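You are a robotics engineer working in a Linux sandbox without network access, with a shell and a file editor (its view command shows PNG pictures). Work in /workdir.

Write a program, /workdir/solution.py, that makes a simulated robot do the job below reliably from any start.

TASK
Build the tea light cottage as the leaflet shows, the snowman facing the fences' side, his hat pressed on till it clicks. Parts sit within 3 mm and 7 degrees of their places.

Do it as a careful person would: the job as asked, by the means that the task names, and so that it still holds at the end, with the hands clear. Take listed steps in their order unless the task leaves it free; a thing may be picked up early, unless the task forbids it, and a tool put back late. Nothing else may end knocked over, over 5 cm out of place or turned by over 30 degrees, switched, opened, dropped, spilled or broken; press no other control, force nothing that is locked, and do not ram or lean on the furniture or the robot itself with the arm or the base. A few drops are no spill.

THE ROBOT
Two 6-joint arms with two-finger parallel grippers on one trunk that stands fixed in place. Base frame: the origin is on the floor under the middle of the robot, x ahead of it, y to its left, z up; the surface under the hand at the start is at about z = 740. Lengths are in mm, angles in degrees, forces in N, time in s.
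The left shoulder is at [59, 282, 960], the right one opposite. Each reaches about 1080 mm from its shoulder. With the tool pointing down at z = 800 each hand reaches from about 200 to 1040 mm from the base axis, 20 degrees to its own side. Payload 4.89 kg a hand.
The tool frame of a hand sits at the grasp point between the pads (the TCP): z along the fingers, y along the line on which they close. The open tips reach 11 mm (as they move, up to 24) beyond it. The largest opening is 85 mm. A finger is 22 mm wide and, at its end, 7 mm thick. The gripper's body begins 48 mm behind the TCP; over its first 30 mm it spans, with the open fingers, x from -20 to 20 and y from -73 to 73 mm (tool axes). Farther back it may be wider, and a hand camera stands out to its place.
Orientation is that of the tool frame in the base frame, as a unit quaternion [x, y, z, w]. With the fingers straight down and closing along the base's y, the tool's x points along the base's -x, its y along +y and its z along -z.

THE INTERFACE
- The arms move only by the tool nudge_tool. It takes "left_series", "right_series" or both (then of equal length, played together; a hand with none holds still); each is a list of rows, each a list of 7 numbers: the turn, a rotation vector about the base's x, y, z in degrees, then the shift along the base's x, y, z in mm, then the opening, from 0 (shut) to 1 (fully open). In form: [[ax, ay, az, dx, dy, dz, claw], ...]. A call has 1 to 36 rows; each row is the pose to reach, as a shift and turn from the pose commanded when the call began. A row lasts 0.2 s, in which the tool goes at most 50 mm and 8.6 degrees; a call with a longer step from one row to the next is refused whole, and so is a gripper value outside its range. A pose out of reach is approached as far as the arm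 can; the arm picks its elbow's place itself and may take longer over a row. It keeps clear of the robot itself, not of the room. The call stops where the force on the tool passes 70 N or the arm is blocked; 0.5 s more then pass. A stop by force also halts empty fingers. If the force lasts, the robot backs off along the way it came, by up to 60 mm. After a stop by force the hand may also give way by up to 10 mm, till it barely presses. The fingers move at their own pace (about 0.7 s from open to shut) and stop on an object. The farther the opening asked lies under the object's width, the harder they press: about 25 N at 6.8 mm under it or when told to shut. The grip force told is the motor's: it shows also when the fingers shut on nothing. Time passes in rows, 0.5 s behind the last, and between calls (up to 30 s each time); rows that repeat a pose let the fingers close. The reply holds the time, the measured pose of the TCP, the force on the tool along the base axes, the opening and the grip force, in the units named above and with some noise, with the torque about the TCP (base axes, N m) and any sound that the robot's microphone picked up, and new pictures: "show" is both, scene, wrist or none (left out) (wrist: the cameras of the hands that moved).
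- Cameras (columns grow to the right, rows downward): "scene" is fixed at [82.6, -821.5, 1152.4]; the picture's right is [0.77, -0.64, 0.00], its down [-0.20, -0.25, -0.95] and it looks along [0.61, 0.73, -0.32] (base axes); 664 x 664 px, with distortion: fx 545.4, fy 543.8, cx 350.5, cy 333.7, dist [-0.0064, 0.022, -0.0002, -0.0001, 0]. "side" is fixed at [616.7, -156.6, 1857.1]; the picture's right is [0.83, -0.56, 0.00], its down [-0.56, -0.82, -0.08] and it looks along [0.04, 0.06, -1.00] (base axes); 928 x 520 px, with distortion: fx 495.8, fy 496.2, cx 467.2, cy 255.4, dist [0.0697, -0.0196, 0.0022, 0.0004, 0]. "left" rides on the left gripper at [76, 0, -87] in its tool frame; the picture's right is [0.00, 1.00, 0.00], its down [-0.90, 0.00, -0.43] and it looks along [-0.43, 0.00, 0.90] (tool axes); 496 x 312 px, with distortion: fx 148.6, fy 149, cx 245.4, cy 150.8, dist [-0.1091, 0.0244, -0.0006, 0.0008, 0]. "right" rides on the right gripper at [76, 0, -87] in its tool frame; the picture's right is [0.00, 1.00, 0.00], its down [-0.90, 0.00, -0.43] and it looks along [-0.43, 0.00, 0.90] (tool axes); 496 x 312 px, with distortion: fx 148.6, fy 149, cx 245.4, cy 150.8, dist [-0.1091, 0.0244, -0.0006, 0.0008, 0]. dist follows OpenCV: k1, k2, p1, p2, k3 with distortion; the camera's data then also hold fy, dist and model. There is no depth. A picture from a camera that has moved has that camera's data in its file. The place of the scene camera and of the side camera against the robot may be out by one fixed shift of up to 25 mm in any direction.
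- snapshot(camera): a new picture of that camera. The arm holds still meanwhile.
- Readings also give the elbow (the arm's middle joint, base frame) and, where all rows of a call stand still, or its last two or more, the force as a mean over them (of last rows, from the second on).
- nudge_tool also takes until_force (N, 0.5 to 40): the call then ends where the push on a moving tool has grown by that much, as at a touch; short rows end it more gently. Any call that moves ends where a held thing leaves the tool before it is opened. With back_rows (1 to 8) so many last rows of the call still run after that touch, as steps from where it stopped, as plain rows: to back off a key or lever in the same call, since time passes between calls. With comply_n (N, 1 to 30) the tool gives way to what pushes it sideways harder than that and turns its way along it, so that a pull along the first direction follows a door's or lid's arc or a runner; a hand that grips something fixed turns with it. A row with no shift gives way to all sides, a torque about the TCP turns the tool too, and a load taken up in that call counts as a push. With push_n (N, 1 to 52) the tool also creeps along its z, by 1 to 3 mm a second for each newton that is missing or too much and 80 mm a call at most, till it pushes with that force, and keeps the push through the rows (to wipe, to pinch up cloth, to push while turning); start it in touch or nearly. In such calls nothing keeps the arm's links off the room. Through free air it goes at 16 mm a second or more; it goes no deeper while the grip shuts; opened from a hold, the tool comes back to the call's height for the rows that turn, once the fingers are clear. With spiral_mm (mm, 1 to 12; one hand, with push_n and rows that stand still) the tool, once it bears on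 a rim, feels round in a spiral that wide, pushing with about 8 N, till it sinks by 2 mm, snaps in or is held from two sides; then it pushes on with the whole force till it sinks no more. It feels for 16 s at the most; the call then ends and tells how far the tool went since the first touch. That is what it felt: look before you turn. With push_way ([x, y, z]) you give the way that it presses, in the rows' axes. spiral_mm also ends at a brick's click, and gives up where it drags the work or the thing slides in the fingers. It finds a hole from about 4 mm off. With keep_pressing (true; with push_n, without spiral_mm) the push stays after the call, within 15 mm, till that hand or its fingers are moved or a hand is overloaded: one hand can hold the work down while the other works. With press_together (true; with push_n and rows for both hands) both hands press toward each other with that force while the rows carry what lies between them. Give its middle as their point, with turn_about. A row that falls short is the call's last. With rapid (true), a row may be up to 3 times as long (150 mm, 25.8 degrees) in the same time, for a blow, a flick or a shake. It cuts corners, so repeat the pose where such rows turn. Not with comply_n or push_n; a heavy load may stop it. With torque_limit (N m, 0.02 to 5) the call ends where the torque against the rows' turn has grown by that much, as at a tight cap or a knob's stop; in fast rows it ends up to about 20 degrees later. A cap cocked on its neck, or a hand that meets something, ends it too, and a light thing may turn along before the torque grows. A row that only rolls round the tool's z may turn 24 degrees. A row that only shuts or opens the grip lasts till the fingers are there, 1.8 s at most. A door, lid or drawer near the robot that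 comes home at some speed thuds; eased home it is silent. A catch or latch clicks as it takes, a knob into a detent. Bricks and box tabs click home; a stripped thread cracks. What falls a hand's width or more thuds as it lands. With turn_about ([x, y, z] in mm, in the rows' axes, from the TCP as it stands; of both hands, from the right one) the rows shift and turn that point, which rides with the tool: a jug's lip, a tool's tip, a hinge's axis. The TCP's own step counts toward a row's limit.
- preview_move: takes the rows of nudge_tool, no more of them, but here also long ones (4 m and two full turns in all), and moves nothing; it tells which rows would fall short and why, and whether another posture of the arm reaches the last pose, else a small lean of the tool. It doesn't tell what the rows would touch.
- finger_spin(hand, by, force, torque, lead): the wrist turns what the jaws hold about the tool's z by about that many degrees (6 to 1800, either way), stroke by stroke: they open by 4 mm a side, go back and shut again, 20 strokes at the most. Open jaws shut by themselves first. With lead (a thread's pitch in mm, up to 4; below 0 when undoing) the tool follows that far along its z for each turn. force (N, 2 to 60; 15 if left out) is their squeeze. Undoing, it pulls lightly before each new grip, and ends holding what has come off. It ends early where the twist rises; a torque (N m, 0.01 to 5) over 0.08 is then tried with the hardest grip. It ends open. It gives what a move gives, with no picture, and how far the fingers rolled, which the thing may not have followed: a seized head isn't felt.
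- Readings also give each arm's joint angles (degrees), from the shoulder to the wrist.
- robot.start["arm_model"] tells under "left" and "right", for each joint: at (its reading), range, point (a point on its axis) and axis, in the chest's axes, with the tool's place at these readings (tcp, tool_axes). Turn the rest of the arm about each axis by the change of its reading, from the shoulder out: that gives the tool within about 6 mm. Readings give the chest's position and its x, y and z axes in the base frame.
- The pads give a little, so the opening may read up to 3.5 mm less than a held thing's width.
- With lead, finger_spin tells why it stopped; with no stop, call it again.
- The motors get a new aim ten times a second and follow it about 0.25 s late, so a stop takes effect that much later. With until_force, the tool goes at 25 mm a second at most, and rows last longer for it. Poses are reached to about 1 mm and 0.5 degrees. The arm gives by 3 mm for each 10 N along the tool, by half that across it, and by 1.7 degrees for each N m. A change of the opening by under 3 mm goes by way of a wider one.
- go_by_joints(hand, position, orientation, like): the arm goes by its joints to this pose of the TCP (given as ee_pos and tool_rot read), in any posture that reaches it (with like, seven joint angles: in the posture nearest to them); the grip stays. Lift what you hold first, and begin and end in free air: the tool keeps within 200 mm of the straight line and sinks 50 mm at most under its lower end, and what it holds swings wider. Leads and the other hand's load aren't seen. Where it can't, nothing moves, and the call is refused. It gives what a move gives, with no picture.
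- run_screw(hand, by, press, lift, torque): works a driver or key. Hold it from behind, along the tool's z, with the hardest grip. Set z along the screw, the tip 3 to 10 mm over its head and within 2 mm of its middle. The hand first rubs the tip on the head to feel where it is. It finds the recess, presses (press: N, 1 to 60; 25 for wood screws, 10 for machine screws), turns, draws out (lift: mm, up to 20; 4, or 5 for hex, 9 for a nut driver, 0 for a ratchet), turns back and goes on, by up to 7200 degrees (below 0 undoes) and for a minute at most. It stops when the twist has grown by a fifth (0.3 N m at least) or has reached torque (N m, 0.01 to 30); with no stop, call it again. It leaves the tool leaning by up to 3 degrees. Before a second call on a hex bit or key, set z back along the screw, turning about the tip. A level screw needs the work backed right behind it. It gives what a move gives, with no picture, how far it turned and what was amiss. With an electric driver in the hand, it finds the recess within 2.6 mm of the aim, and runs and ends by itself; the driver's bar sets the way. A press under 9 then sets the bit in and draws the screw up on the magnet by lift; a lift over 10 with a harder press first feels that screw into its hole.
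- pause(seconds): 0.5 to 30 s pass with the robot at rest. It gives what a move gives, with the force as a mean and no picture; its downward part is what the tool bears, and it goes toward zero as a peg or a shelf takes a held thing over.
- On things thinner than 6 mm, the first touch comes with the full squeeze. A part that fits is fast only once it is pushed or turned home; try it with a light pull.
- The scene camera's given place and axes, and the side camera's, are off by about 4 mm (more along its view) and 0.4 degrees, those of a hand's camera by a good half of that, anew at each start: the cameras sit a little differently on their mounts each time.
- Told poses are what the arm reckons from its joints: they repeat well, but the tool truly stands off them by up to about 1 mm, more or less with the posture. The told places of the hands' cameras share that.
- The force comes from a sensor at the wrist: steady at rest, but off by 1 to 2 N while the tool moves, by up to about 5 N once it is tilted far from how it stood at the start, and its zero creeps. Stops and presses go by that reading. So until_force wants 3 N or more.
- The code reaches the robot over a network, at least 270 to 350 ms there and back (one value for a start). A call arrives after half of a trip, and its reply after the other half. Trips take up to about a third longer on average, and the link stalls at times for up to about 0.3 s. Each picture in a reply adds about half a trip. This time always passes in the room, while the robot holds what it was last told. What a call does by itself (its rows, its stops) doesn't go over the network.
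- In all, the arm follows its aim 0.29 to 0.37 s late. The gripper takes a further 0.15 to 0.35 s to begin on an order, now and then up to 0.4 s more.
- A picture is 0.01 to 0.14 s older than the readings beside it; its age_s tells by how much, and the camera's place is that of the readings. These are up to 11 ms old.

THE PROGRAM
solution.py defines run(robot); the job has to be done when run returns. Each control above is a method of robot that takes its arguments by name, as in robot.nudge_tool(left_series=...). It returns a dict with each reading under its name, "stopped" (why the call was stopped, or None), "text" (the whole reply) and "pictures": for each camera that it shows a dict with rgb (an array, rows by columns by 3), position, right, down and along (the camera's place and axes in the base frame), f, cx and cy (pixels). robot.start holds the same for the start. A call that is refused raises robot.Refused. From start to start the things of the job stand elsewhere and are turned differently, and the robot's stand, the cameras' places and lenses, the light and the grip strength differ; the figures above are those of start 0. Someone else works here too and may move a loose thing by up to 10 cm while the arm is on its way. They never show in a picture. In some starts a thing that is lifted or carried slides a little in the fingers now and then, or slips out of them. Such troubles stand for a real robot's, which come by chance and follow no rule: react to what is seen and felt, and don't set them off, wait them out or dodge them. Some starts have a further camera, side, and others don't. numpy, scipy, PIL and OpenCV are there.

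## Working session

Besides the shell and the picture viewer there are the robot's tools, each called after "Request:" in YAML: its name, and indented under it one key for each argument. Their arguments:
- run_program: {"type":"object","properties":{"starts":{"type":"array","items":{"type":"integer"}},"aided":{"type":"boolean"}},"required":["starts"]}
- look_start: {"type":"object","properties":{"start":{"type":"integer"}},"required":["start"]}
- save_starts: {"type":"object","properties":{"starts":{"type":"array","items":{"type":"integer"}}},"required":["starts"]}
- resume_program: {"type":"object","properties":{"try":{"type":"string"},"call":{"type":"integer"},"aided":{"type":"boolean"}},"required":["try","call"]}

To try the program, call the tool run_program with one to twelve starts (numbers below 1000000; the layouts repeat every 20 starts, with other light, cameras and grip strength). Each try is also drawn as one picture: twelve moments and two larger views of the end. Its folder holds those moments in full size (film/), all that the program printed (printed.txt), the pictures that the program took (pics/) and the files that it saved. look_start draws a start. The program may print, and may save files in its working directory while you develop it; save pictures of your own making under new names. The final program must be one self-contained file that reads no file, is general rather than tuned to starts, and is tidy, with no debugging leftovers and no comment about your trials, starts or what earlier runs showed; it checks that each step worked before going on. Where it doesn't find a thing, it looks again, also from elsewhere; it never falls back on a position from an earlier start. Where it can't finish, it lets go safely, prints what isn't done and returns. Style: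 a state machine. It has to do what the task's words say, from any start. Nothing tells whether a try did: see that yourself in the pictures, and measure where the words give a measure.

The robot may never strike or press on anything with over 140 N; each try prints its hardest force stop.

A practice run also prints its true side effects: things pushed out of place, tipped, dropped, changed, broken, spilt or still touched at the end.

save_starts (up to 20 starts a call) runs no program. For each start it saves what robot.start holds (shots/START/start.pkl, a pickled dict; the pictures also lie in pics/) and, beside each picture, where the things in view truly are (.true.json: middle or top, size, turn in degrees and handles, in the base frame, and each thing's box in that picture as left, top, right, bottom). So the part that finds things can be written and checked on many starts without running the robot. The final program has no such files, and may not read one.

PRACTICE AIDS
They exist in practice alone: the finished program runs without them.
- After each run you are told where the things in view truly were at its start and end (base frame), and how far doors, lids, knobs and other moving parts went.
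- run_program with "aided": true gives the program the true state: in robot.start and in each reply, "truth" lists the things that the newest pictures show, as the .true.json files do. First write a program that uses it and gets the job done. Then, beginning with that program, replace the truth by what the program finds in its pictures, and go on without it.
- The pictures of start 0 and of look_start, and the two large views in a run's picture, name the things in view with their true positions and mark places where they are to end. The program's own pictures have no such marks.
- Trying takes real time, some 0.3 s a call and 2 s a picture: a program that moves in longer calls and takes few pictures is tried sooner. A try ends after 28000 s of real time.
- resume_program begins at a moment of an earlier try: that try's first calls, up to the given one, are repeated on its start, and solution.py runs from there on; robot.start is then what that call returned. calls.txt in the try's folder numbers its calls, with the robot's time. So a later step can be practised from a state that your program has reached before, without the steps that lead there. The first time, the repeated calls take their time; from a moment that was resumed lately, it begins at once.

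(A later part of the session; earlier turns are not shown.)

```bash
cd /workdir && wc -l src/*.py && cat src/a_geometry.py src/b_models.py
```

```text
  229 src/a_geometry.py
  250 src/b_models.py
  260 src/c_vision.py
  246 src/d_search.py
  210 src/e_arm.py
  157 src/f_plan.py
  208 src/g_world.py
  449 src/h_build.py
 2009 total
"""Builds the tea light cottage of the leaflet with two arms and their hand cameras.

Every thing is modelled as a union of convex pieces. The models are found and fitted in the
pictures, and they serve to plan grips and paths that touch nothing else. A state machine takes
each part through finding, picking, aligning, seating and checking. Units: mm, degrees, N.
"""
import contextlib
import functools
import itertools
import re
from dataclasses import dataclass, field, replace
from enum import Enum, auto

import cv2
import numpy as np
from numpy.linalg import inv, norm
from scipy.spatial import ConvexHull
from scipy.spatial.transform import Rotation

# ------------------------------------------------------------------------------------- poses

X, Y, Z = np.eye(3)


def pose(position=(0, 0, 0), axes=np.eye(3)):
    matrix = np.eye(4)
    matrix[:3, :3] = axes
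    matrix[:3, 3] = position
    return matrix


def shift(x=0.0, y=0.0, z=0.0):
    return pose((x, y, z))


def turn(axis, degrees=1.0):
    return pose(axes=Rotation.from_rotvec(np.multiply(axis, degrees), degrees=True).as_matrix())


@functools.lru_cache(maxsize=None)
def turns(count):
    """So many even turns about z."""
    return np.array([turn(Z, 360 * k / count) for k in range(count)])


def least_turn(direction, wanted):
    return pose(axes=Rotation.align_vectors([wanted], [direction])[0].as_matrix())


def about(point, motion):
    return pose(point) @ motion @ pose(np.negative(point))


def apply(matrix, points):
    return np.asarray(points) @ matrix[:3, :3].T + matrix[:3, 3]


def rotation_vector(matrix):
    return Rotation.from_matrix(matrix[:3, :3]).as_rotvec(degrees=True)


def twist(values):
    """The pose for three shifts and a rotation vector."""
    return pose(values[:3]) @ turn(values[3:])


def heading(matrix):
    return np.degrees(np.arctan2(matrix[1, 0], matrix[0, 0]))


def lean(matrix):
    return np.degrees(np.arccos(np.clip(matrix[2, 2], -1, 1)))


def unit(vectors):
    return vectors / (norm(vectors, axis=-1, keepdims=True) + 1e-12)


# ------------------------------------------------------------------------------------ solids

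def box(x, y, z):
    """Corners of a box; each extent is a pair of limits or a half size."""
    limits = [(-span, span) if np.isscalar(span) else span for span in (x, y, z)]
    return np.array(list(itertools.product(*limits)), float)


def plate(outline, half_thickness):
    return np.array([(x, y, z) for x, z in outline for y in (-half_thickness, half_thickness)])


def lathe(profile, sides=20):
    angles = np.arange(sides) * 2 * np.pi / sides
    swell = 2 / (1 + np.cos(np.pi / sides))
    return np.array([(r * swell * np.cos(a), r * swell * np.sin(a), z)
                     for r, z in profile for a in angles])


def mirrored(outline):
    return [(sign * x, z) for x, z in outline for sign in (-1, 1)]


class Shape:
    """A union of convex pieces, each given as (corners, colour) or (corners, colour, top's)."""

    def __init__(self, pieces):
        planes, colours, edges, edge_faces, triangles, triangle_faces = [], [], [], [], [], []
        self.source, self.pieces = pieces, []
        for corners, *names in pieces:
            hull = ConvexHull(corners)
            faces, face_of = np.unique(hull.equations.round(5) + 0.0, axis=0, return_inverse=True)
            face_of = face_of.ravel() + len(planes)
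            for k, j in zip(*np.nonzero(face_of[:, None] < face_of[hull.neighbors])):
                edges.append(corners[np.delete(hull.simplices[k], j)])
                edge_faces.append((face_of[k], face_of[hull.neighbors[k, j]]))
            self.pieces.append(np.arange(len(faces)) + len(planes))
            planes.extend(faces)
            colours.extend(COLOUR_NAMES.index(names[-1 if face[2] > 0.7 else 0]) for face in faces)
            triangles.extend(corners[hull.simplices])
            triangle_faces.extend(face_of)
        self.normals, self.offsets = np.array(planes)[:, :3], np.array(planes)[:, 3]
        self.colours = np.array(colours)
        self.edges, self.edge_faces = np.array(edges), np.array(edge_faces)
        self.creased = self.normals[self.edge_faces].prod(1).sum(1) < 0.85
        self.triangles, self.triangle_faces = np.array(triangles), np.array(triangle_faces)
        self.hubs = np.array([(piece[0].min(0) + piece[0].max(0)) / 2 for piece in pieces])
        self.spans = np.array([norm(piece[0] - hub, axis=1).max()
                               for piece, hub in zip(pieces, self.hubs)])
        corners = np.vstack([piece[0] for piece in pieces])
        self.corners = corners[ConvexHull(corners).vertices]
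        self.middle, self.half = (corners.min(0) + corners.max(0)) / 2, np.ptp(corners, axis=0) / 2
        self.radius = norm(corners - self.middle, axis=1).max()

    def cast(self, eye, rays):
        """Per ray from the eye: the inverse range of the first hit (0: none) and its face."""
        nearness, face = np.zeros(len(rays)), np.zeros(len(rays), int)
        gaps = -(self.normals @ eye + self.offsets) + 1e-9
        scaled = self.normals / gaps[:, None]
        for faces, passing in zip(self.pieces, rays_passing(eye, rays, self.hubs, self.spans)):
            index = np.flatnonzero(passing)
            front, back = faces[gaps[faces] < 0], faces[gaps[faces] > 0]
            if len(index) and len(front):
                entries = scaled[front] @ rays[index].T
                entry = entries.min(0)
                hit = entry > np.maximum((scaled[back] @ rays[index].T).max(0), nearness[index])
                nearness[index[hit]] = entry[hit]
                face[index[hit]] = front[entries[:, hit].argmin(0)]
        return nearness, face

    def distance(self, points):
        """A lower bound on each point's distance from the shape, negative inside it."""
        heights = self.normals @ points.T + self.offsets[:, None]
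        return np.min([heights[faces].max(0) for faces in self.pieces], axis=0)

    def skin(self):
        """Points strewn over the outer surface, their faces and the area that each stands for."""
        random = np.random.default_rng(0)
        a, b, c = self.triangles.transpose(1, 0, 2)
        areas = norm(np.cross(b - a, c - a), axis=1) / 2
        odds = areas * RARITY[self.colours[self.triangle_faces]]
        pick = random.choice(len(areas), 4000, p=odds / odds.sum())
        points = (random.dirichlet((1, 1, 1), len(pick))[..., None] * self.triangles[pick]).sum(1)
        faces = self.triangle_faces[pick]
        outer = self.distance(points + 0.02 * self.normals[faces]) > 0
        return points[outer], faces[outer], (odds.sum() * areas / odds)[pick][outer] / len(pick)

    def frame(self):
        """Points along all the edges, for tests of clearance."""
        points = np.vstack([np.linspace(a, b, min(int(norm(b - a) / 5), 40) + 2) for a, b in self.edges])
        points = points[self.distance(points) > -0.3]
        return points[np.unique((points / 2.5).round(), axis=0, return_index=True)[1]]


def rays_passing(eye, rays, hubs, spans):
    """For each ball, which of the unit rays pass through it."""
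    ways = hubs - eye
    tangents = (ways ** 2).sum(1) - spans ** 2
    return ways @ rays.T > np.where(tangents > 0, np.sqrt(np.abs(tangents)), -1e9)[:, None]


@dataclass(eq=False)
class Body:
    name: str
    shape: Shape
    pose: np.ndarray

    @property
    def middle(self):
        return apply(self.pose, self.shape.middle)

    @property
    def corners(self):
        return apply(self.pose, self.shape.corners)

    def at(self, new_pose):
        return Body(self.name, self.shape, new_pose)


def gap(body, obstacles, enough=15.0):
    """A lower bound on the body's distance from the obstacles, up to what is enough."""
    middle = body.middle
    for other in obstacles:
        if enough > -3 and norm(other.middle - middle) < body.shape.radius + other.shape.radius + enough:
            for first, second in ((body, other), (other, body)):
                points = apply(inv(second.pose) @ first.pose, first.shape.frame)
                near = (np.abs(points - second.shape.middle) < second.shape.half + enough).all(1)
                if near.any():
                    enough = min(enough, second.shape.distance(points[near]).min())
    return enough


def trace(bodies, eye, rays):
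    """Per ray: inverse range, index of the body hit (-1: none), colour class and shaded colour."""
    nearness, owner = np.zeros(len(rays)), np.full(len(rays), -1)
    colour, upness = np.zeros(len(rays), int), np.ones(len(rays))
    passes = rays_passing(eye, rays, np.array([body.middle for body in bodies]),
                          np.array([body.shape.radius for body in bodies]))
    for k, (body, passing) in enumerate(zip(bodies, passes)):
        index = np.flatnonzero(passing)
        if len(index):
            near, face = body.shape.cast(apply(inv(body.pose), eye), rays[index] @ body.pose[:3, :3])
            hit = near > nearness[index]
            index, face = index[hit], face[hit]
            nearness[index], owner[index], colour[index] = near[hit], k, body.shape.colours[face]
            upness[index] = body.shape.normals[face] @ body.pose[2, :3]
    shade = np.maximum(1 - RELIEF[colour] * (1 - upness), 0.45)
    return nearness, owner, colour, ALBEDO[colour] * shade[:, None]


# ------------------------------------------------------------------------------------ models

# Colours as a camera shows a level face, with the table's own colour as the unit.
COLOURS = {
    'table': (1.0, 1.0, 1.0), 'snow': (1.07, 1.09, 1.13), 'white': (1.13, 1.11, 1.08),
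    'cream': (1.17, 1.13, 1.05), 'wood': (0.7, 0.57, 0.42), 'peg': (1.05, 0.9, 0.71),
    'brown': (0.52, 0.39, 0.28), 'hole': (0.24, 0.2, 0.15), 'red': (0.78, 0.23, 0.23),
    'green': (0.35, 0.5, 0.36), 'black': (0.26, 0.26, 0.26), 'brass': (0.92, 0.77, 0.42),
    'flame': (1.32, 1.05, 0.6), 'carrot': (0.85, 0.5, 0.31), 'plaid': (0.78, 0.73, 0.72),
    'paper': (1.2, 1.17, 1.12), 'grey': (0.85, 0.85, 0.85), 'pink': (0.96, 0.72, 0.7),
    'hand': (0.24, 0.24, 0.24), 'snowball': (0.99, 0.97, 0.94), 'scarf': (0.54, 0.17, 0.17)}
COLOUR_NAMES = list(COLOURS)
ALBEDO = np.array(list(COLOURS.values()))
RELIEF = np.array([0.17 if name == 'snowball' else 0.37 for name in COLOURS])  # how much darker a side is
RARITY = np.array([{'hole': 12, 'brass': 4, 'flame': 4, 'carrot': 8, 'scarf': 4, 'peg': 2, 'paper': 1e-6}.get(name, 1)
                   for name in COLOURS])
PLAIN = ~np.isin(COLOUR_NAMES, ('plaid', 'paper', 'grey', 'pink', 'hand'))

TABLE_Z, TABLE_WIDTH = 740.0, 1235.0
PLINTH, TRAY = 20.0, 16.0  # their thickness
SOCKET = 10.0  # how deep a peg or tab sits in them
SOCKETS = {'post': (5.5, 5.5), 'snowman': (5.5, 5.5), 'fir': (8.5, 4.5), 'fence': (15.5, 3.5),
           'side wall': (34.5, 3.5), 'door gable': (39.5, 3.5), 'window gable': (39.5, 3.5)}


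def spot(x, y, z=-SOCKET, degrees=0):
    return shift(x, y, z) @ turn(Z, degrees)


# The leaflet's steps in their order: each part and its place on the plinth, whose front is -y.
STEPS = [('tea light', spot(0, 22, 0)),
         ('post', spot(-45, -18)), ('post', spot(45, -18, degrees=90)),
         ('post', spot(45, 62, degrees=180)), ('post', spot(-45, 62, degrees=270)),
         ('window gable', spot(0, 62, 0)), ('door gable', spot(0, -18, 0)),
         ('side wall', spot(-45, 22, 0, 90)), ('side wall', spot(45, 22, 0, 90)),
         ('snowman', spot(95, -18)), ('hat', spot(95, -18, 44)),
         ('roof', spot(0, 22, 122)), ('chimney', spot(0, 22, 138.5)),
         ('fir', spot(-100, 45)), ('fir', spot(100, 45)),
         ('fence', spot(-88, -70)), ('fence', spot(88, -70))]
SLOTS = {
    'small tray': [('post', spot(x, -80)) for x in (-93, -31, 31, 93)] + [
        ('side wall', spot(-60, 10)), ('side wall', spot(60, 10)),
        ('window gable', spot(-60, 85)), ('door gable', spot(60, 85))],
    'large tray': [('snowman', spot(-115, 100))] + [
        (name, spot(x, 85, degrees=90))
        for name, x in (('fence', -60), ('fence', -5), ('fir', 55), ('fir', 115))]}


def plinth_pieces():
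    arc = [(125.7 + 9 * np.cos(a), 76.7 + 9 * np.sin(a)) for a in np.linspace(0, np.pi / 2, 5)]
    slab = [(sx * x, sy * y, z) for x, y in arc for sx, sy, z in box(1, 1, (-PLINTH, 0))]
    holes = [apply(place, box(*SOCKETS[name], (SOCKET - 1, SOCKET + 0.05)))
             for name, place in STEPS if place[2, 3] < 0]
    ring = apply(STEPS[0][1], lathe([(20, 0), (23, 0), (20, 5), (23, 5)], 16)).reshape(4, 16, 3)
    return ([(np.array(slab), 'wood', 'snow')] + [(hole, 'hole') for hole in holes]
            + [(ring[:, [k - 1, k]].reshape(-1, 3), 'brass') for k in range(16)])


def tray_pieces(half_length, half_width, slots):
    return [(box(half_length, half_width, (-TRAY, 0)), 'wood')] + [
        (apply(slot, box(*SOCKETS[name], (SOCKET - 1, SOCKET + 0.05))), 'hole') for name, slot in slots]


def leaflet_pieces():
    """The leaflet leans back along +x on its stand; its boldest pictures help to find it."""
    pictures = [((-174, -66), (18, 87), 'grey'), ((-148, -90), (36, 86), 'plaid'),
                ((30, 55), (40, 67), 'red'), ((13, 39), (51, 84), 'plaid'),
                ((58, 68), (58, 76), 'green'), ((1, 13), (43, 62), 'green'),
                ((65, 84), (38, 49), 'brown'), ((16, 35), (26, 37), 'brown'),
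                ((168, 200), (128, 168), 'pink'), ((88, 120), (113, 168), 'pink'),
                ((-94, -70), (218, 249), 'red'), ((-176, -149), (214, 245), 'pink'),
                ((-87, -72), (136, 149), 'red'), ((74, 88), (138, 152), 'black'),
                ((44, 59), (172, 187), 'black'), ((-78, 196), (282, 301), 'grey')]
    return [(plate([(3.5, 6), (153.5, 266), (220, 0), (8, 0)], 210), 'paper')] + [
        (apply(turn(Y, 30), box((-0.3 - 0.01 * k, 1), y, z)), colour)
        for k, (y, z, colour) in enumerate(pictures)]


def post_pieces():
    body = (10, 86)
    return [(box(5, 5, (0, 10)), 'peg'), (box((-10, 5.3), (-10, 5.3), body), 'white'),
            (box((5, 10), (-10, -3.4), body), 'white'), (box((-10, -3.4), (5, 10), body), 'white'),
            (box((3.4, 10), (3.4, 10), body), 'white')]


def panel(half_width, height, opening, sill, lintel):
    """A board with an opening in its middle."""
    return [box((-half_width, -opening), 3, (0, height)), box((opening, half_width), 3, (0, height)),
            box(opening, 3, (0, sill)), box(opening, 3, (lintel, height))]


def mullions(opening, sill, lintel):
    return [box(1.2, 3, (sill, lintel)), box(opening, 3, 1.2) + (0, 0, (sill + lintel) / 2)]


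def wall_pieces():
    return [(piece, 'red') for piece in panel(34, 78, 14, 23, 57) + mullions(14, 23, 57)]


def gable_pieces(door):
    peak = plate(mirrored([(39, 89)]) + [(0, 122)], 3)
    pieces = panel(39, 89, 13, 10, 55) if door else panel(39, 89, 15, 39, 73) + mullions(15, 39, 73)
    return [(piece, 'red') for piece in pieces + [peak]]


def fence_pieces():
    picket = plate(mirrored([(5, 11), (5, 39)]) + [(0, 45)], 3)
    pieces = [box(15, 3, (0, 11)), box(33, 3, (11, 18)), box(33, 3, (28, 34))]
    return [(piece, 'brown') for piece in pieces + [picket + (14 * k, 0, 0) for k in range(-2, 3)]]


def fir_pieces():
    tiers = [[(8, 0), (8, 10)], [(11, 10), (11, 19.5)], [(26, 19.5), (15.2, 46.5)],
             [(20.8, 46.5), (9.7, 71)], [(13.7, 71), (0.1, 101)]]
    return [(plate(mirrored(tier), 4), 'green') for tier in tiers]


def snowman_pieces():
    """The snowman faces along -y."""
    coal = lathe([(0.8, -1.3), (1.5, 0), (0.8, 1.3)], 6)
    nose = apply(turn(X, 90), lathe([(2.3, 10.5), (0.4, 17.5)], 8)) + (0, 0, 46)
    spots = [(-4, -10.9, 49.5), (4, -10.9, 49.5), (0, -16, 26), (0, -16, 19)]
    return [(box(5, 5, (0, 10)), 'peg'), (lathe([(3, 53), (3, 60), (2, 61)], 10), 'peg'),
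            (lathe([(11, 10), (16, 15), (16, 31), (9.5, 38.5)]), 'snowball'),
            (lathe([(9.5, 38.5), (11.5, 41.5), (11.5, 50.5), (7.8, 54)]), 'snowball'),
            (lathe([(12, 37.2), (12, 40.1)]), 'scarf'), (nose, 'carrot'),
            *((coal + place, 'black') for place in spots)]


def roof_pieces():
    """The ridge runs along y; the origin lies where the two undersides meet."""
    slabs = [plate([(0, 0), (side * 68.5, -57.5), (side * 71.7, -53.7), (side * 3.2, 3.8)], 62)
             for side in (-1, 1)]
    return [(slab, 'white', 'plaid') for slab in slabs] + [
        (box(7, 62, (1, 16.5)), 'white'), (box(4, 4, (16, 29)), 'peg'),
        (plate([(0, 0), (-19, -16), (19, -16)], 35), 'wood')]


def chimney_pieces():
    return [(box(10, 10, (0, 24)), 'red'), (box(12, 12, (24, 29)), 'white'),
            (box(4.4, 4.4, (-0.05, 29.05)), 'hole')]


def light_pieces():
    return [(lathe([(19, 0), (19, 15.5)], 24), 'cream'),
            (lathe([(2.6, 15), (4.3, 23), (3.1, 27), (0.5, 34)], 8), 'flame')]


def hat_pieces():
    return [(lathe([(14, 0), (14, 2.3)]), 'black'), (lathe([(9, 2), (9, 19)]), 'black')]


OPEN = 85  # the gripper's largest opening


def fingertip(opening):
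    """How far the fingertips reach beyond the TCP."""
    return np.sqrt(57.15 ** 2 - (opening / 2 - 4.9) ** 2) - 32.5


@functools.lru_cache(maxsize=None)
def hand_shape(opening):
    """The gripper with its camera and the wrist's end, in the tool frame."""
    inner, tip = opening / 2, fingertip(opening)
    closure = np.radians(46) * (1 - opening / OPEN)
    knuckle = (inner + 25.5, tip - 50.5)
    crank = (30.6 + 31.7 * np.cos(closure - 0.12), -83.5 + 31.7 * np.sin(closure - 0.12))

    def link(half_width, radius, *joints):
        rim = lathe([(radius, -half_width), (radius, half_width)], 8)[:, [2, 0, 1]]
        return np.vstack([rim + (0, *joint) for joint in joints])

    finger = [box(11, (inner, inner + 6.6), (tip - 37.5, tip)),
              np.vstack([box(7.5, (inner + 6, inner + 13), (tip - 42, tip - 12)),
                         box(7.5, (inner + 6, inner + 8.5), (tip - 12, tip - 4))]),
              link(13.5, 6.5, (inner + 7.5, tip - 44), knuckle), link(15, 7, knuckle, crank),
              link(19.5, 6.5, (inner + 7.5, tip - 44), (13.2, -77.5)), link(12, 8, crank, (30.6, -83.5))]
    body = [np.vstack([box(18, 21, (-52, -51)), box(31, 43, (-100, -82)), box(37.5, 38, (-140, -110))]),
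            lathe([(40, -200), (40, -130)], 10), box((-54, -28), 18, (-135, -77))]
    camera = [box((66, 102), 22, (-122, -79)), box((30, 80), 10, (-150, -110))]
    pieces = finger + [piece * (1, -1, 1) for piece in finger] + body + camera
    return Shape([(piece, 'hand') for piece in pieces])


@dataclass
class Pinch:
    """Where pads can hold a part: the point between them, their directions about z, the width."""
    point: tuple
    headings: tuple
    width: float
    depths: tuple  # how far the fingertips may reach beyond the point, the best first
    cost: float = 0.0


@dataclass(eq=False)
class Kind:
    """A sort of thing: its shape, how it can stand and how it can be held."""
    name: str
    shape: Shape
    symmetry: int = 1  # how many turns about z leave it the same
    lookalikes: int = 1  # how many turns about z leave it nearly the same
    swivel: float = 180  # how far it may be turned from facing the robot
    slotted: bool = False  # comes in a tray's slot
    entry: float = 0.0  # how far above its place it meets what guides it there
    pinches: tuple = ()
    foot: tuple = (5, 5)  # half the length and width of what has to go in
    play: float = 0.8  # how far that may be off to each side
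    doubt: float = 0.4  # by how many degrees its measured heading is typically off
    faced: bool = False  # its heading shows only from the front, which is -y
    falls: tuple = ((90, 0, 0),)  # about the turns after which it comes to rest when it falls over


FLAT, EDGE, SQUARE, ROUND = (0,), (90,), (0, 90), tuple(range(0, 180, 15))
GABLE_PINCHES = (Pinch((0, 0, 104), FLAT, 6, (14, 8)), Pinch((0, 0, 72), EDGE, 78, (3, -3, -6), 3))
KINDS = {kind.name: kind for kind in (
    Kind('plinth', Shape(plinth_pieces()), lookalikes=2),
    Kind('large tray', Shape(tray_pieces(140, 135, SLOTS['large tray'])), lookalikes=4),
    Kind('small tray', Shape(tray_pieces(125, 125, SLOTS['small tray'])), lookalikes=4),
    Kind('leaflet', Shape(leaflet_pieces()), swivel=4),
    Kind('tea light', Shape(light_pieces()), 24, entry=5, play=1.0, foot=(0, 0),
         falls=((90, 0, 0), (135, 0, 0)),
         pinches=(Pinch((0, 0, 11), ROUND, 38, (3, 0, -3)),)),
    Kind('post', Shape(post_pieces()), lookalikes=4, slotted=True, entry=SOCKET,
         pinches=(Pinch((0, 0, 72), SQUARE, 20, (12, 6, 0)), Pinch((0, 0, 45), SQUARE, 20, (6, 0), 2))),
    Kind('window gable', Shape(gable_pieces(door=False)), 2, slotted=True, entry=76, foot=(39, 3),
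         pinches=GABLE_PINCHES),
    Kind('door gable', Shape(gable_pieces(door=True)), 2, slotted=True, entry=76, foot=(39, 3),
         pinches=GABLE_PINCHES),
    Kind('side wall', Shape(wall_pieces()), 2, slotted=True, entry=76, foot=(34, 3),
         pinches=(Pinch((0, 0, 68), FLAT, 6, (10, 5)), Pinch((0, 0, 58), EDGE, 68, (3, -3, -6), 3))),
    Kind('snowman', Shape(snowman_pieces()), lookalikes=18, entry=SOCKET, doubt=3, faced=True,
         falls=((0, 90, 0), (0, 101, 0)),
         pinches=(Pinch((0, 0, 24), ROUND[3:-2], 32, (7, 3)), Pinch((0, 0, 47), ROUND[4:-3], 23, (5, 2), 1),
                  Pinch((0, 0, 24), ROUND[:3] + ROUND[-2:], 34, (7, 3), 3))),
    Kind('hat', Shape(hat_pieces()), 24, entry=7, foot=(0, 0), falls=((107, 0, 0), (180, 0, 0)),
         pinches=(Pinch((0, 0, 12), ROUND, 18, (7, 3, -1)), Pinch((0, 0, 16), ROUND, 18, (6, 2), 1),
                  Pinch((0, 0, 1), ROUND, 28, (7, 3), 4))),
    Kind('roof', Shape(roof_pieces()), 2, entry=16, foot=(19, 35), play=1.4,
         falls=((90, 0, 0), (0, 129, 0)),
         pinches=tuple(Pinch((0, y, 9), EDGE, 14, (6, 3, 0), abs(y) / 20) for y in (0, -25, 25))),
    Kind('chimney', Shape(chimney_pieces()), 4, entry=12.5, foot=(4, 4),
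         falls=((85, 0, 0), (180, 0, 0)),
         pinches=(Pinch((0, 0, 22), SQUARE, 24, (10, 5, 0)), Pinch((0, 0, 9), SQUARE, 20, (6, 2), 1.5))),
    Kind('fir', Shape(fir_pieces()), 2, slotted=True, entry=SOCKET, foot=(8, 4),
         pinches=(Pinch((0, 0, 72), FLAT, 8, (12, 5)), Pinch((0, 0, 46.5), EDGE, 41.6, (3, -2, -5), 3))),
    Kind('fence', Shape(fence_pieces()), 2, slotted=True, entry=SOCKET, foot=(15, 3),
         pinches=(*(Pinch((x, 0, 33), FLAT, 6, (12, 6), abs(x) / 28) for x in (0, -14, 14)),
                  Pinch((0, 0, 30), EDGE, 66, (3, -3, -6), 3))))}
TABLE = Shape([(box(1500, 1500, (-30, 0)), 'table')])
```

```bash
cd /workdir && cat src/c_vision.py src/d_search.py
```

```text
# ---------------------------------------------------------------------------------- pictures

GAMMA = 2.2
NEAR = 130.0  # nearer edges count for less, as the models' own errors show in them


@functools.lru_cache(maxsize=None)
def pixel_rays(lens, width, height):
    """The unit ray of each pixel in the camera's axes."""
    fx, fy, cx, cy, *distortion = lens
    pixels = np.mgrid[:height, :width][::-1].reshape(2, -1, 1).transpose(1, 2, 0).astype(float)
    flat = cv2.undistortPointsIter(pixels, np.array([[fx, 0, cx], [0, fy, cy], [0, 0, 1]]),
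                                   np.array(distortion), None, None, (3, 40, 1e-6))
    return unit(np.dstack([flat.reshape(height, width, 2), np.ones((height, width))])).astype('f4')


def sample(image, pixels, method=cv2.INTER_LINEAR):
    """The image's values at pixel positions of any array shape."""
    flat = pixels.reshape(-1, 2).astype('f4')
    padded = np.resize(flat, (len(flat) // 1024 + 1, 1024, 2))
    values = cv2.remap(image, padded, None, method, borderMode=cv2.BORDER_REPLICATE)
    return values.reshape(-1, *image.shape[2:])[:len(flat)].reshape(pixels.shape[:-1] + image.shape[2:])


@dataclass(eq=False)
class Camera:
    """What is learnt about a hand camera: its pose in the tool frame, and its colour cast."""
    mount: np.ndarray
    white: np.ndarray = field(default_factory=lambda: np.full(3, 170.0))


class View:
    """One picture, with the hand that carries its camera and stands in it."""

    def __init__(self, picture, camera, hand):
        self.camera, self.hand = camera, hand
        self.lens = (picture['f'], picture.get('fy', picture['f']), picture['cx'], picture['cy'],
                     *picture.get('dist', np.zeros(5)))
        self.rgb = np.asarray(picture['rgb'])
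        self.size = np.array(self.rgb.shape[1::-1])

    @property
    def pose(self):
        return self.hand.pose @ self.camera.mount

    @property
    def eye(self):
        return self.pose[:3, 3]

    def image(self):
        return cv2.GaussianBlur((self.rgb / self.camera.white).astype('f4'), (0, 0), 0.6)

    def light(self):
        """The picture in linear light, where blur leaves an edge in its place."""
        return cv2.GaussianBlur((self.rgb / self.camera.white).astype('f4') ** GAMMA, (0, 0), 0.6)

    def project(self, points):
        return self.project_local(*np.moveaxis(apply(inv(self.pose), points), -1, 0))

    def project_local(self, x, y, z):
        fx, fy, cx, cy, k1, k2, p1, p2, k3 = map(float, self.lens)
        depth = np.maximum(z, 1e-2)
        x, y = np.clip(x / depth, -3, 3), np.clip(y / depth, -3, 3)
        r2 = x * x + y * y
        gain = 1 + r2 * (k1 + r2 * (k2 + r2 * k3)) + 2 * (p1 * y + p2 * x)
        return np.stack([fx * (x * gain + p2 * r2) + cx, fy * (y * gain + p1 * r2) + cy], -1)

    def rays(self, pixels):
        return unit(sample(pixel_rays(self.lens, *self.size), pixels) @ self.pose[:3, :3].T)

    def exposed(self, colours):
        return np.minimum(colours, 255 / self.camera.white)

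    def holds(self, pixels, margin=0):
        return ((pixels >= margin) & (pixels <= self.size - 1 - margin)).all(-1)


class Outline:
    """Points on the edges of some bodies that a view should show, with the colour step at each."""

    def __init__(self, bodies, view, scene, shadowed=False):
        self.view = view
        eye, segments = view.eye, []
        for body in bodies:
            shape = body.shape
            facing = (shape.normals @ apply(inv(body.pose), eye) + shape.offsets > 0)[shape.edge_faces]
            shown = facing.any(1) & (shape.creased | ~facing.all(1))
            segments.append(apply(body.pose, shape.edges[shown]))
        starts, ends = np.vstack(segments).transpose(1, 0, 2)
        lengths = norm(view.project(ends) - view.project(starts), axis=1).clip(1e-3, 400)
        counts = np.ceil(lengths ** 0.8 / 1.5).astype(int)
        edge = np.repeat(np.arange(len(counts)), counts)
        along = (np.arange(len(edge)) - (counts.cumsum() - counts)[edge] + 0.5) / counts[edge]
        ways = (ends - starts)[edge]
        points = starts[edge] + along[:, None] * ways
        pixels = view.project(points)
        across = unit(view.project(points + 0.1 * unit(ways)) - pixels)[:, ::-1] * (1, -1)
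        inside = view.holds(pixels, 4)
        points, pixels, across, edge = points[inside], pixels[inside], across[inside], edge[inside]
        probes = [unit(points - eye), view.rays(pixels - 0.6 * across), view.rays(pixels + 0.6 * across)]
        nearness, owner, classes, colour = (
            np.split(values, 3) for values in trace([view.hand, *bodies, *scene], eye, np.vstack(probes)))
        self.step = view.exposed(colour[2]) - view.exposed(colour[1])
        jump = np.abs(nearness[2] - nearness[1]) > 0.06 * np.maximum(nearness[1], nearness[2])
        ranges = norm(points - eye, axis=1)
        keep = (nearness[0] * (ranges - 0.6) < 1) & (owner[1] != 0) & (owner[2] != 0)
        keep &= (norm(self.step, axis=1) > 0.05) | jump
        if shadowed:
            self.step = ALBEDO[classes[2]] - ALBEDO[classes[1]]
        self.points, self.across, self.step = points[keep], across[keep], self.step[keep]
        self.share = (np.minimum(lengths / counts / 1.5, 1)[edge] * np.minimum(ranges / NEAR, 1) ** 4)[keep]

    def responses(self, pixels, offsets):
        """How strongly the picture steps in the expected way, at offsets across each edge."""
        spots = np.r_[offsets[:2] - 1, offsets] + 0.5
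        profile = sample(self.view.light, pixels[:, None] + spots[:, None] * self.across[:, None],
                         cv2.INTER_CUBIC)
        level = np.maximum(profile.mean(1, keepdims=True), 0.03)
        slope = (profile[:, 2:] - profile[:, :-2]) / (GAMMA * level ** (1 - 1 / GAMMA))
        size = norm(self.step, axis=1, keepdims=True)
        trust = size ** 2 / (size ** 2 + 0.25 ** 2)
        return trust * (slope * unit(self.step)[:, None]).sum(2) + (1 - trust) * norm(slope, axis=2)

    def match(self, pixels, reach):
        """The offset of the likeliest edge within reach of each pixel, and its strength."""
        offsets = np.arange(-np.ceil(reach) - 0.5, np.ceil(reach) + 0.6, 0.5)
        response = self.responses(pixels, offsets)
        left, middle, right = response[:, :-2], response[:, 1:-1], response[:, 2:]
        peaks = np.where((middle > left) & (middle >= right), np.maximum(middle, 0), 0)
        best = (np.sqrt(peaks) * np.exp(-(offsets[1:-1] / reach) ** 2)).argmax(1)
        left, middle, right, strength = (values[np.arange(len(best)), best]
                                         for values in (left, middle, right, peaks))
        fraction = 0.25 * (right - left) / np.maximum(2 * middle - left - right, 1e-6)
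        return offsets[1:-1][best] + fraction.clip(-0.25, 0.25), strength

    def jacobian(self, points, frame):
        """How far each edge moves across itself, per mm and degree of a motion in the frame."""
        base = self.view.project(points)
        gradient = np.stack([((self.view.project(points + 0.01 * axis) - base) * self.across).sum(1)
                             for axis in frame[:3, :3].T], 1) / 0.01
        return np.hstack([gradient, np.radians(np.cross(apply(inv(frame), points), gradient))])


def fit(bodies, views, scene, spread, frame=None, reaches=(4, 2.5, 1.5), mount_spread=None, shadowed=False):
    """Moves the bodies, as one, so that their edges fall on those in the views.

    spread is the prior's deviation for three shifts and three turns in the frame. With
    mount_spread the error of the camera's mount is fitted too. Returns which part of the
    edges that tell about these motions was found in place.
    """
    frame = pose(bodies[0].middle) if frame is None else frame
    scene = [body for body in scene if body not in bodies]
    prior = 1 / np.maximum(np.r_[spread, mount_spread or np.zeros(6)], 1e-4) ** 2
    state, camera = np.zeros(12), views[0].camera
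    first_poses, first_mount = [body.pose for body in bodies], camera.mount
    motion = np.eye(4)
    for reach in reaches:
        outlines = [Outline(bodies, view, scene, shadowed) for view in views]
        outlines = [(outline, apply(inv(motion), outline.points)) for outline in outlines]
        for _ in range(3):
            rows, misses, weights, strengths, expected = [np.zeros((0, 12))], [[]], [[]], [[]], [[]]
            for outline, first_points in outlines:
                points = apply(motion, first_points)
                miss, strength = outline.match(outline.view.project(points), reach)
                rows.append(np.hstack([outline.jacobian(points, frame),
                                       -outline.jacobian(points, outline.view.pose)]))
                misses.append(miss)
                weights.append(outline.share * strength ** 2 / (strength ** 2 + 0.06 ** 2) / 0.6 ** 2)
                strengths.append(strength)
                expected.append(outline.share * norm(outline.step, axis=1).clip(0.2, 0.4) ** 2)
            rows, misses, weights, expected = map(np.concatenate, (rows, misses, weights, expected))
            change = np.zeros(12)
            for scale in (0.6, 0.4, 0.3, 0.3):
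                robust = weights / (1 + ((misses - rows @ change) / (scale * reach)) ** 2)
                information = rows.T * robust @ rows + np.diag(prior)
                change = np.linalg.solve(information, rows.T * robust @ misses - prior * state)
            state += change
            motion = frame @ twist(state[:6]) @ inv(frame)
            for body, first_pose in zip(bodies, first_poses):
                body.pose = motion @ first_pose
            if mount_spread:
                camera.mount = first_mount @ twist(state[6:])
    met = (np.abs(misses - rows @ change) < 0.8) & (np.concatenate(strengths) > 0.025)
    expected *= np.sqrt(rows ** 2 @ (1 / prior))
    return expected @ met / (expected.sum() + 1e-6)


def traits(image):
    """Brightness contrast and hue, in which shadows count for little."""
    red, green, blue = np.moveaxis(np.log(image + 0.2), 2, 0)
    brightness = (red + green + blue) / 3
    return np.dstack([brightness - 0.8 * cv2.GaussianBlur(brightness, (0, 0), 3.5),
                      1.2 * (red - green), 1.2 * (green - blue)])


@dataclass
class Merit:
    """How much better the views are explained with a body than without it."""
    gain: float  # the fall of the squared error
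    share: float  # which part of the error around the body that is
    body: Body


def imprint(body, view, scene, margin):
    """In a window round the body: what it adds, what the scene leaves unexplained, its pixels."""
    pixels = view.project(body.corners)
    low = np.maximum(pixels.min(0) - margin, 0).astype(int)
    high = np.minimum(pixels.max(0) + margin + 1, view.size).astype(int)
    if (high - low).min() < margin + 4:
        return None
    fine = 2 if np.prod(high - low) < 9000 else 1
    columns, rows = ((np.arange(a * fine, b * fine) + 0.5) / fine - 0.5 for a, b in zip(low, high))
    rays = view.rays(np.dstack(np.meshgrid(columns, rows)).reshape(-1, 2))
    near, owner, _, behind = trace([view.hand, *scene], view.eye, rays)
    own_near, _, _, own = trace([body], view.eye, rays)
    covered = own_near > near

    def shrunk(values):
        image = values.reshape(len(rows), len(columns), -1).astype('f4')
        return cv2.resize(image, tuple(high - low), interpolation=cv2.INTER_AREA)

    def seen(colours):
        blurred = cv2.GaussianBlur(shrunk(colours ** GAMMA), (0, 0), 0.9) ** (1 / GAMMA)
        return traits(view.exposed(blurred)).astype('f4')

    around = np.ones((5, 5))
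    clear = (cv2.dilate(shrunk((owner == 0) & ~covered), around) == 0)[..., None]
    counted = (cv2.dilate(shrunk(covered), around) > 0)[..., None] & clear
    without = seen(behind)
    return ((seen(np.where(covered[:, None], own, behind)) - without) * counted,
            (traits(view.image[low[1]:high[1], low[0]:high[0]]) - without) * clear, counted.astype('f4'))


def merit(body, views, scene, shifts=np.zeros((1, 3))):
    """The merit of the body at the best of some small shifts."""
    scene = [other for other in scene if other is not body]
    product, unexplained, energy = np.zeros(len(shifts)), np.zeros(len(shifts)), 0.0
    for view in views:
        moves = (view.project(body.middle + shifts) - view.project(body.middle)).clip(-40, 40)
        pad = int(np.ceil(np.abs(moves).max()))
        layers = imprint(body, view, scene, 8 + pad)
        if layers:
            added, rest, counted = layers
            rest = np.pad(rest, ((pad, pad), (pad, pad), (0, 0)))
            product += sample(cv2.matchTemplate(rest, added, cv2.TM_CCORR), moves + pad)
            unexplained += sample(cv2.matchTemplate((rest ** 2).sum(2), counted, cv2.TM_CCORR), moves + pad)
            energy += (added ** 2).sum()
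    gain = 2 * product - energy
    share = gain / (unexplained + 8)
    k = (share - 0.002 * norm(shifts, axis=1)).argmax()
    return Merit(gain[k], share[k], body.at(pose(shifts[k]) @ body.pose))


def grid(reach, step, first=X, second=Y):
    """Shifts that cover a square."""
    steps = np.arange(-reach, reach + step / 2, step)
    return np.array([a * first + b * second for a in steps for b in steps])

# ------------------------------------------------------------------------------------ search

def hue(colours):
    return np.diff(colours, axis=-1) / (colours.sum(-1, keepdims=True) + 0.2)


def table_white(views):
    """The table's colour in a camera; where it is overexposed, the dark hand tells the level."""
    colours = np.vstack([view.rgb[:150:3, 100:-100:3].reshape(-1, 3) for view in views]).astype(float)
    bright = colours.mean(1) > 0.7 * np.percentile(colours.mean(1), 80)
    white = np.median(colours[bright & (np.ptp(colours, axis=1) < 0.22 * colours.max(1))], axis=0)
    hand = np.median([view.rgb[-25:, 230:270] for view in views])
    return np.maximum(white, 5 * hand) if white.max() > 250 else white


def table_area(views):
    """The two opposite corners of the light table top, as far as the views show it."""
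    x, y = np.mgrid[200:1150:10, -900:900:10]
    points = np.dstack([x, y, np.full(x.shape, TABLE_Z)])
    votes = np.zeros(x.shape)
    for view in views:
        pixels = view.project(points)
        colours = sample(view.image, pixels)
        plain = (norm(hue(colours), axis=2) < 0.02) & (colours.mean(2) > 0.7)
        votes += np.where(plain, 1, -1) * (view.holds(pixels) & (pixels[..., 1] < view.size[1] / 2))
    _, labels = cv2.connectedComponents(cv2.erode((votes > 0).astype('u1'), np.ones((3, 3))))
    sizes = np.bincount(labels.ravel()) * (np.arange(labels.max() + 1) > 0)
    top = points[(sizes > 0.2 * sizes.max())[labels], :2]
    near, right = top.min(0) - 15
    return np.array([(near, right), (top[:, 0].max() + 10, right + TABLE_WIDTH)])


def within(area, points):
    return ((points[..., :2] > area[0]) & (points[..., :2] < area[1])).all(-1)


class Evidence:
    """For each pixel of a view, how well each colour explains what the known things don't."""

    def __init__(self, view, scene, area):
        self.view, self.maps = view, {}
        self.rays = pixel_rays(view.lens, *view.size).reshape(-1, 3) @ view.pose[:3, :3].T
        self.nearness, self.expected = np.zeros(len(self.rays)), np.zeros(self.rays.shape, 'f4')
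        ranges = (TABLE_Z - view.eye[2]) / np.minimum(self.rays[:, 2], -1e-3)
        self.on_table = within(area, view.eye + self.rays * ranges[:, None])
        self.plain = np.zeros(len(self.rays), bool)
        self.hues, self.brightness = hue(view.image), view.image.mean(2)
        self.usable = self.explained = None
        self.add([view.hand, *scene])

    def grid(self, values):
        return values.reshape(*self.view.size[::-1], *values.shape[1:]).astype('f4')

    def add(self, bodies):
        nearness, _, classes, colours = trace(bodies, self.view.eye, self.rays)
        covered = nearness > self.nearness
        if covered.any():
            self.nearness[covered], self.expected[covered] = nearness[covered], colours[covered]
            self.plain[covered] = PLAIN[classes[covered]]
            self.maps, self.explained = {}, None

    def explain(self):
        expected = self.view.exposed(cv2.GaussianBlur(self.grid(self.expected), (0, 0), 1.0))
        hues, brightness = hue(expected).astype('f4'), expected.mean(2).astype('f4')
        ratio = (self.brightness + 0.1) / (brightness + 0.1)
        shade = cv2.medianBlur((100 * ratio.clip(0.6, 1.2)).astype('u1'), 41) / np.float32(100)
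        hue_slack, slack = (cv2.morphologyEx(values, cv2.MORPH_GRADIENT, np.ones((3, 3)))
                            for values in (hues, np.log(brightness + 0.1)))
        error = (((self.hues - hues) / (0.011 + 0.7 * hue_slack + 0.1 * np.abs(hues))) ** 2).sum(2)
        error += (np.log(ratio / shade) / (0.08 + 0.7 * slack)) ** 2
        self.explained = np.exp(-error / 2)
        self.usable = cv2.erode(self.grid(self.plain & self.on_table), np.ones((5, 5)))

    def of(self, colour):
        if self.explained is None:
            self.explain()
        if colour not in self.maps:
            albedo = ALBEDO[colour]
            shade = (self.brightness / albedo.mean()).clip(0.4, 1.3)
            nearest = self.view.exposed(shade[..., None] * albedo).astype('f4')
            slack = 0.008 + 0.3 * norm(hue(albedo)) + 0.004 / (self.brightness[..., None] + 0.05)
            error = (((self.hues - hue(nearest)) / slack) ** 2).sum(2)
            error += ((self.brightness - nearest.mean(2)) / 0.08) ** 2
            like, explained = np.exp(-error / 2).astype('f4'), self.explained
            self.maps[colour] = self.usable * ((1 - explained) * (1.2 * like - 0.2)
                                               + explained * (0.85 * like - 1))
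        return self.maps[colour]

    def support(self, shape, poses, count):
        """The evidence for each pose, summed over so many points of the shape's skin."""
        points, faces, areas = (values[:count] for values in shape.skin)
        totals = np.zeros(len(poses))
        local = (inv(self.view.pose) @ poses).astype('f4')
        middles = local[:, :3, :3] @ shape.middle + local[:, :3, 3]
        seen = np.flatnonzero(self.view.holds(self.view.project_local(*middles.T), -shape.radius / 2))
        if len(seen):
            axes, origins = local[seen, :3, :3], local[seen, :3, 3:]
            spots = axes @ points.T.astype('f4') + origins
            facing = -(spots * (axes @ shape.normals[faces].T.astype('f4'))).sum(1)
            ranges = np.sqrt((spots ** 2).sum(1))
            pixels = self.view.project_local(*spots.transpose(1, 0, 2))
            column, row = (pixels.clip(0, self.view.size - 1) + 0.5).astype('i4').transpose(2, 0, 1)
            index = row * self.view.size[0] + column
            weights = np.maximum(facing, 0) / ranges ** 3 * self.view.holds(pixels)
            weights *= self.nearness[index] * (ranges - 4) < 1
            for colour in np.unique(shape.colours[faces]):
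                own = shape.colours[faces] == colour
                totals[seen] += (self.of(colour).ravel()[index[:, own]] * weights[:, own]) @ areas[own]
        return totals * self.view.lens[0] ** 2 * len(shape.skin[0]) / len(points)


@functools.lru_cache(maxsize=None)
def resting_poses(name):
    """The ways a part can rest on a level surface at z = 0, upright first."""
    corners = KINDS[name].shape.corners
    planes, poses = ConvexHull(corners).equations, [shift(z=-corners[:, 2].min())]
    for fall in KINDS[name].falls:
        plane = planes[np.argmin(planes[:, :3] @ turn(fall)[2, :3])]
        poses.append(shift(z=-plane[3]) @ least_turn(plane[:3], -Z))
    return np.array(poses)


class Search:
    """Finds things in a set of views, given what is known of the scene."""

    def __init__(self, views, scene, area):
        self.views, self.scene, self.area = views, list(scene), area
        self.evidence = [Evidence(view, scene, area) for view in views]
        self.random = np.random.default_rng(len(scene))

    def add(self, body):
        self.scene.append(body)
        for evidence in self.evidence:
            evidence.add([body])

    def support(self, shape, poses, count):
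        total = sum(evidence.support(shape, poses, count) for evidence in self.evidence)
        return np.where(within(self.area, poses[:, :3, 3]), total, -1e9)

    def proposals(self, kind, stances, count):
        """Poses that put a point of the skin behind a pixel that speaks for its colour."""
        points, faces, _ = kind.shape.skin
        colours, batches = kind.shape.colours[faces], []
        for colour in np.unique(colours):
            own = points[colours == colour]
            odds = np.array([cv2.blur(evidence.of(colour), (3, 3))[::2, ::2]
                             for evidence in self.evidence]).clip(0).astype(float) ** 2 + 1e-9
            size = int(count * (len(own) / len(points) + 1 / len(set(colours))) / 2)
            which, row, column = np.unravel_index(
                self.random.choice(odds.size, size, p=odds.ravel() / odds.sum()), odds.shape)
            poses = stances[self.random.integers(len(stances), size=size)]
            turns = np.outer(self.random.uniform(-kind.swivel, kind.swivel, size), Z)
            poses[:, :3, :3] = Rotation.from_rotvec(turns, degrees=True).as_matrix() @ poses[:, :3, :3]
            spots = (poses[:, :3, :3] @ self.random.choice(own, size)[..., None])[..., 0] + poses[:, :3, 3]
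            for k, view in enumerate(self.views):
                rays = view.rays(2.0 * np.c_[column, row][which == k])
                ranges = (spots[which == k, 2] - view.eye[2]) / np.minimum(rays[:, 2], -1e-3)
                poses[which == k, :3, 3] += view.eye + rays * ranges[:, None] - spots[which == k]
            batches.append(poses)
        return np.concatenate(batches)

    def climb(self, kind, poses, tilting):
        """Improves each pose by random steps that grow shorter."""
        shape, reach = kind.shape, 3 + kind.shape.radius / 8
        spread = np.array([reach, reach, 3 * tilting, 10 * tilting, 10 * tilting, kind.swivel / 13])
        for scale in (1, 0.8, 0.6, 0.45, 0.3, 0.2, 0.12):
            steps = self.random.normal(size=(len(poses), 20, 6)) * spread * scale
            steps[:, 0] = 0
            trials = np.repeat(poses, 20, axis=0)
            middles = trials[:, :3, :3] @ shape.middle + trials[:, :3, 3] + steps.reshape(-1, 6)[:, :3]
            trials[:, :3, :3] = (Rotation.from_rotvec(steps.reshape(-1, 6)[:, 3:], degrees=True).as_matrix()
                                 @ trials[:, :3, :3])
            trials[:, :3, 3] = middles - trials[:, :3, :3] @ shape.middle
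            scores = self.support(shape, trials, 300).reshape(-1, 20)
            poses = trials[np.arange(len(poses)) * 20 + scores.argmax(1)]
        return poses, scores.max(1)

    def possible(self, shape, poses):
        """Those of the poses in which the shape neither floats nor is sunk into a known thing."""
        points = np.r_[[shape.middle], shape.skin[0][:40]] @ poses[:, :3, :3].transpose(0, 2, 1)
        points[:, 0, 2] = (poses[:, 2, :3] @ shape.corners.T).min(1) - 5
        points += poses[:, None, :3, 3]
        inside = np.zeros(points.shape[:2], bool)
        for body in self.scene:
            near = norm(points - body.middle, axis=2) < body.shape.radius
            inside[near] |= body.shape.distance(apply(inv(body.pose), points[near])) < -2
        faults = inside[:, 1:].mean(1) + ~inside[:, 0]
        return poses[faults <= max(0.15, faults.min())]

    def best(self, kind, stances, tilting):
        """The merit of that body of this kind which explains the views best."""
        shape = kind.shape
        poses = self.proposals(kind, stances, 6000)
        poses = self.possible(shape, poses[np.argsort(-self.support(shape, poses, 60))[:1500]])[:600]
        poses = distinct(shape, poses, self.support(shape, poses, 300), 24, 2)
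        poses, scores = self.climb(kind, poses, False)
        count = 14 if shape.radius < 70 else 6
        trials = [(placed, False) for placed in distinct(shape, poses, scores, count, 2)]
        if tilting:
            poses, scores = self.climb(kind, distinct(shape, poses, scores, 8, 3), True)
            trials += [(placed, True) for placed in distinct(shape, poses, scores, 4, 2)]
        slid, shifts = [], grid(18, 1.5) if shape.radius < 70 else grid(90, 3)
        for placed, free in trials:
            body = Body(kind.name, shape, placed)
            slid.append((merit(body, best_views(body, self.views, 3), self.scene, shifts), free))
        results = []
        for found, free in sorted(slid, key=lambda trial: -trial[0].share)[:4]:
            body, views = found.body, best_views(found.body, self.views, 4)
            fit([body], views, self.scene, (4, 4, 4 * free, 8 * free, 8 * free, 8), reaches=(4, 3, 2))
            results.append((merit(body, views, self.scene).share - 0.03 * free, body))
        body = max(results, key=lambda result: result[0])[1]
        views = best_views(body, self.views, 4)
        body.pose = likeliest_turn(body, views, self.scene)
        return merit(body, views, self.scene)


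def distinct(shape, poses, scores, count, per_place):
    """The best poses, but only a few of them from any one place."""
    middles = poses[:, :3, :3] @ shape.middle + poses[:, :3, 3]
    chosen, near = [], max(20, shape.radius / 7)
    for k in np.argsort(-scores):
        if len(chosen) < count and (norm(middles[chosen] - middles[k], axis=1) < near).sum() < per_place:
            chosen.append(k)
    return poses[chosen]


def best_views(body, views, count):
    """The views that show the most of a body."""
    points = apply(body.pose, body.shape.skin[0][:60])

    def shown(view):
        rays = points - view.eye
        free = trace([view.hand], view.eye, unit(rays))[0] * norm(rays, axis=1) < 1
        return (free & view.holds(view.project(points))).mean() / norm(body.middle - view.eye)

    return sorted(views, key=shown, reverse=True)[:count]


def likeliest_turn(body, views, scene):
    """The body's pose, turned to that one of its nearly equal aspects which the views show."""
    scene = [other for other in scene if other is not body]
    trials = [body.at(body.pose @ roll) for roll in turns(KINDS[body.name].lookalikes)]
    if len(trials) > 1:
        trials.sort(key=lambda trial: -merit(trial, views, scene).gain)
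    return trials[0].pose
```

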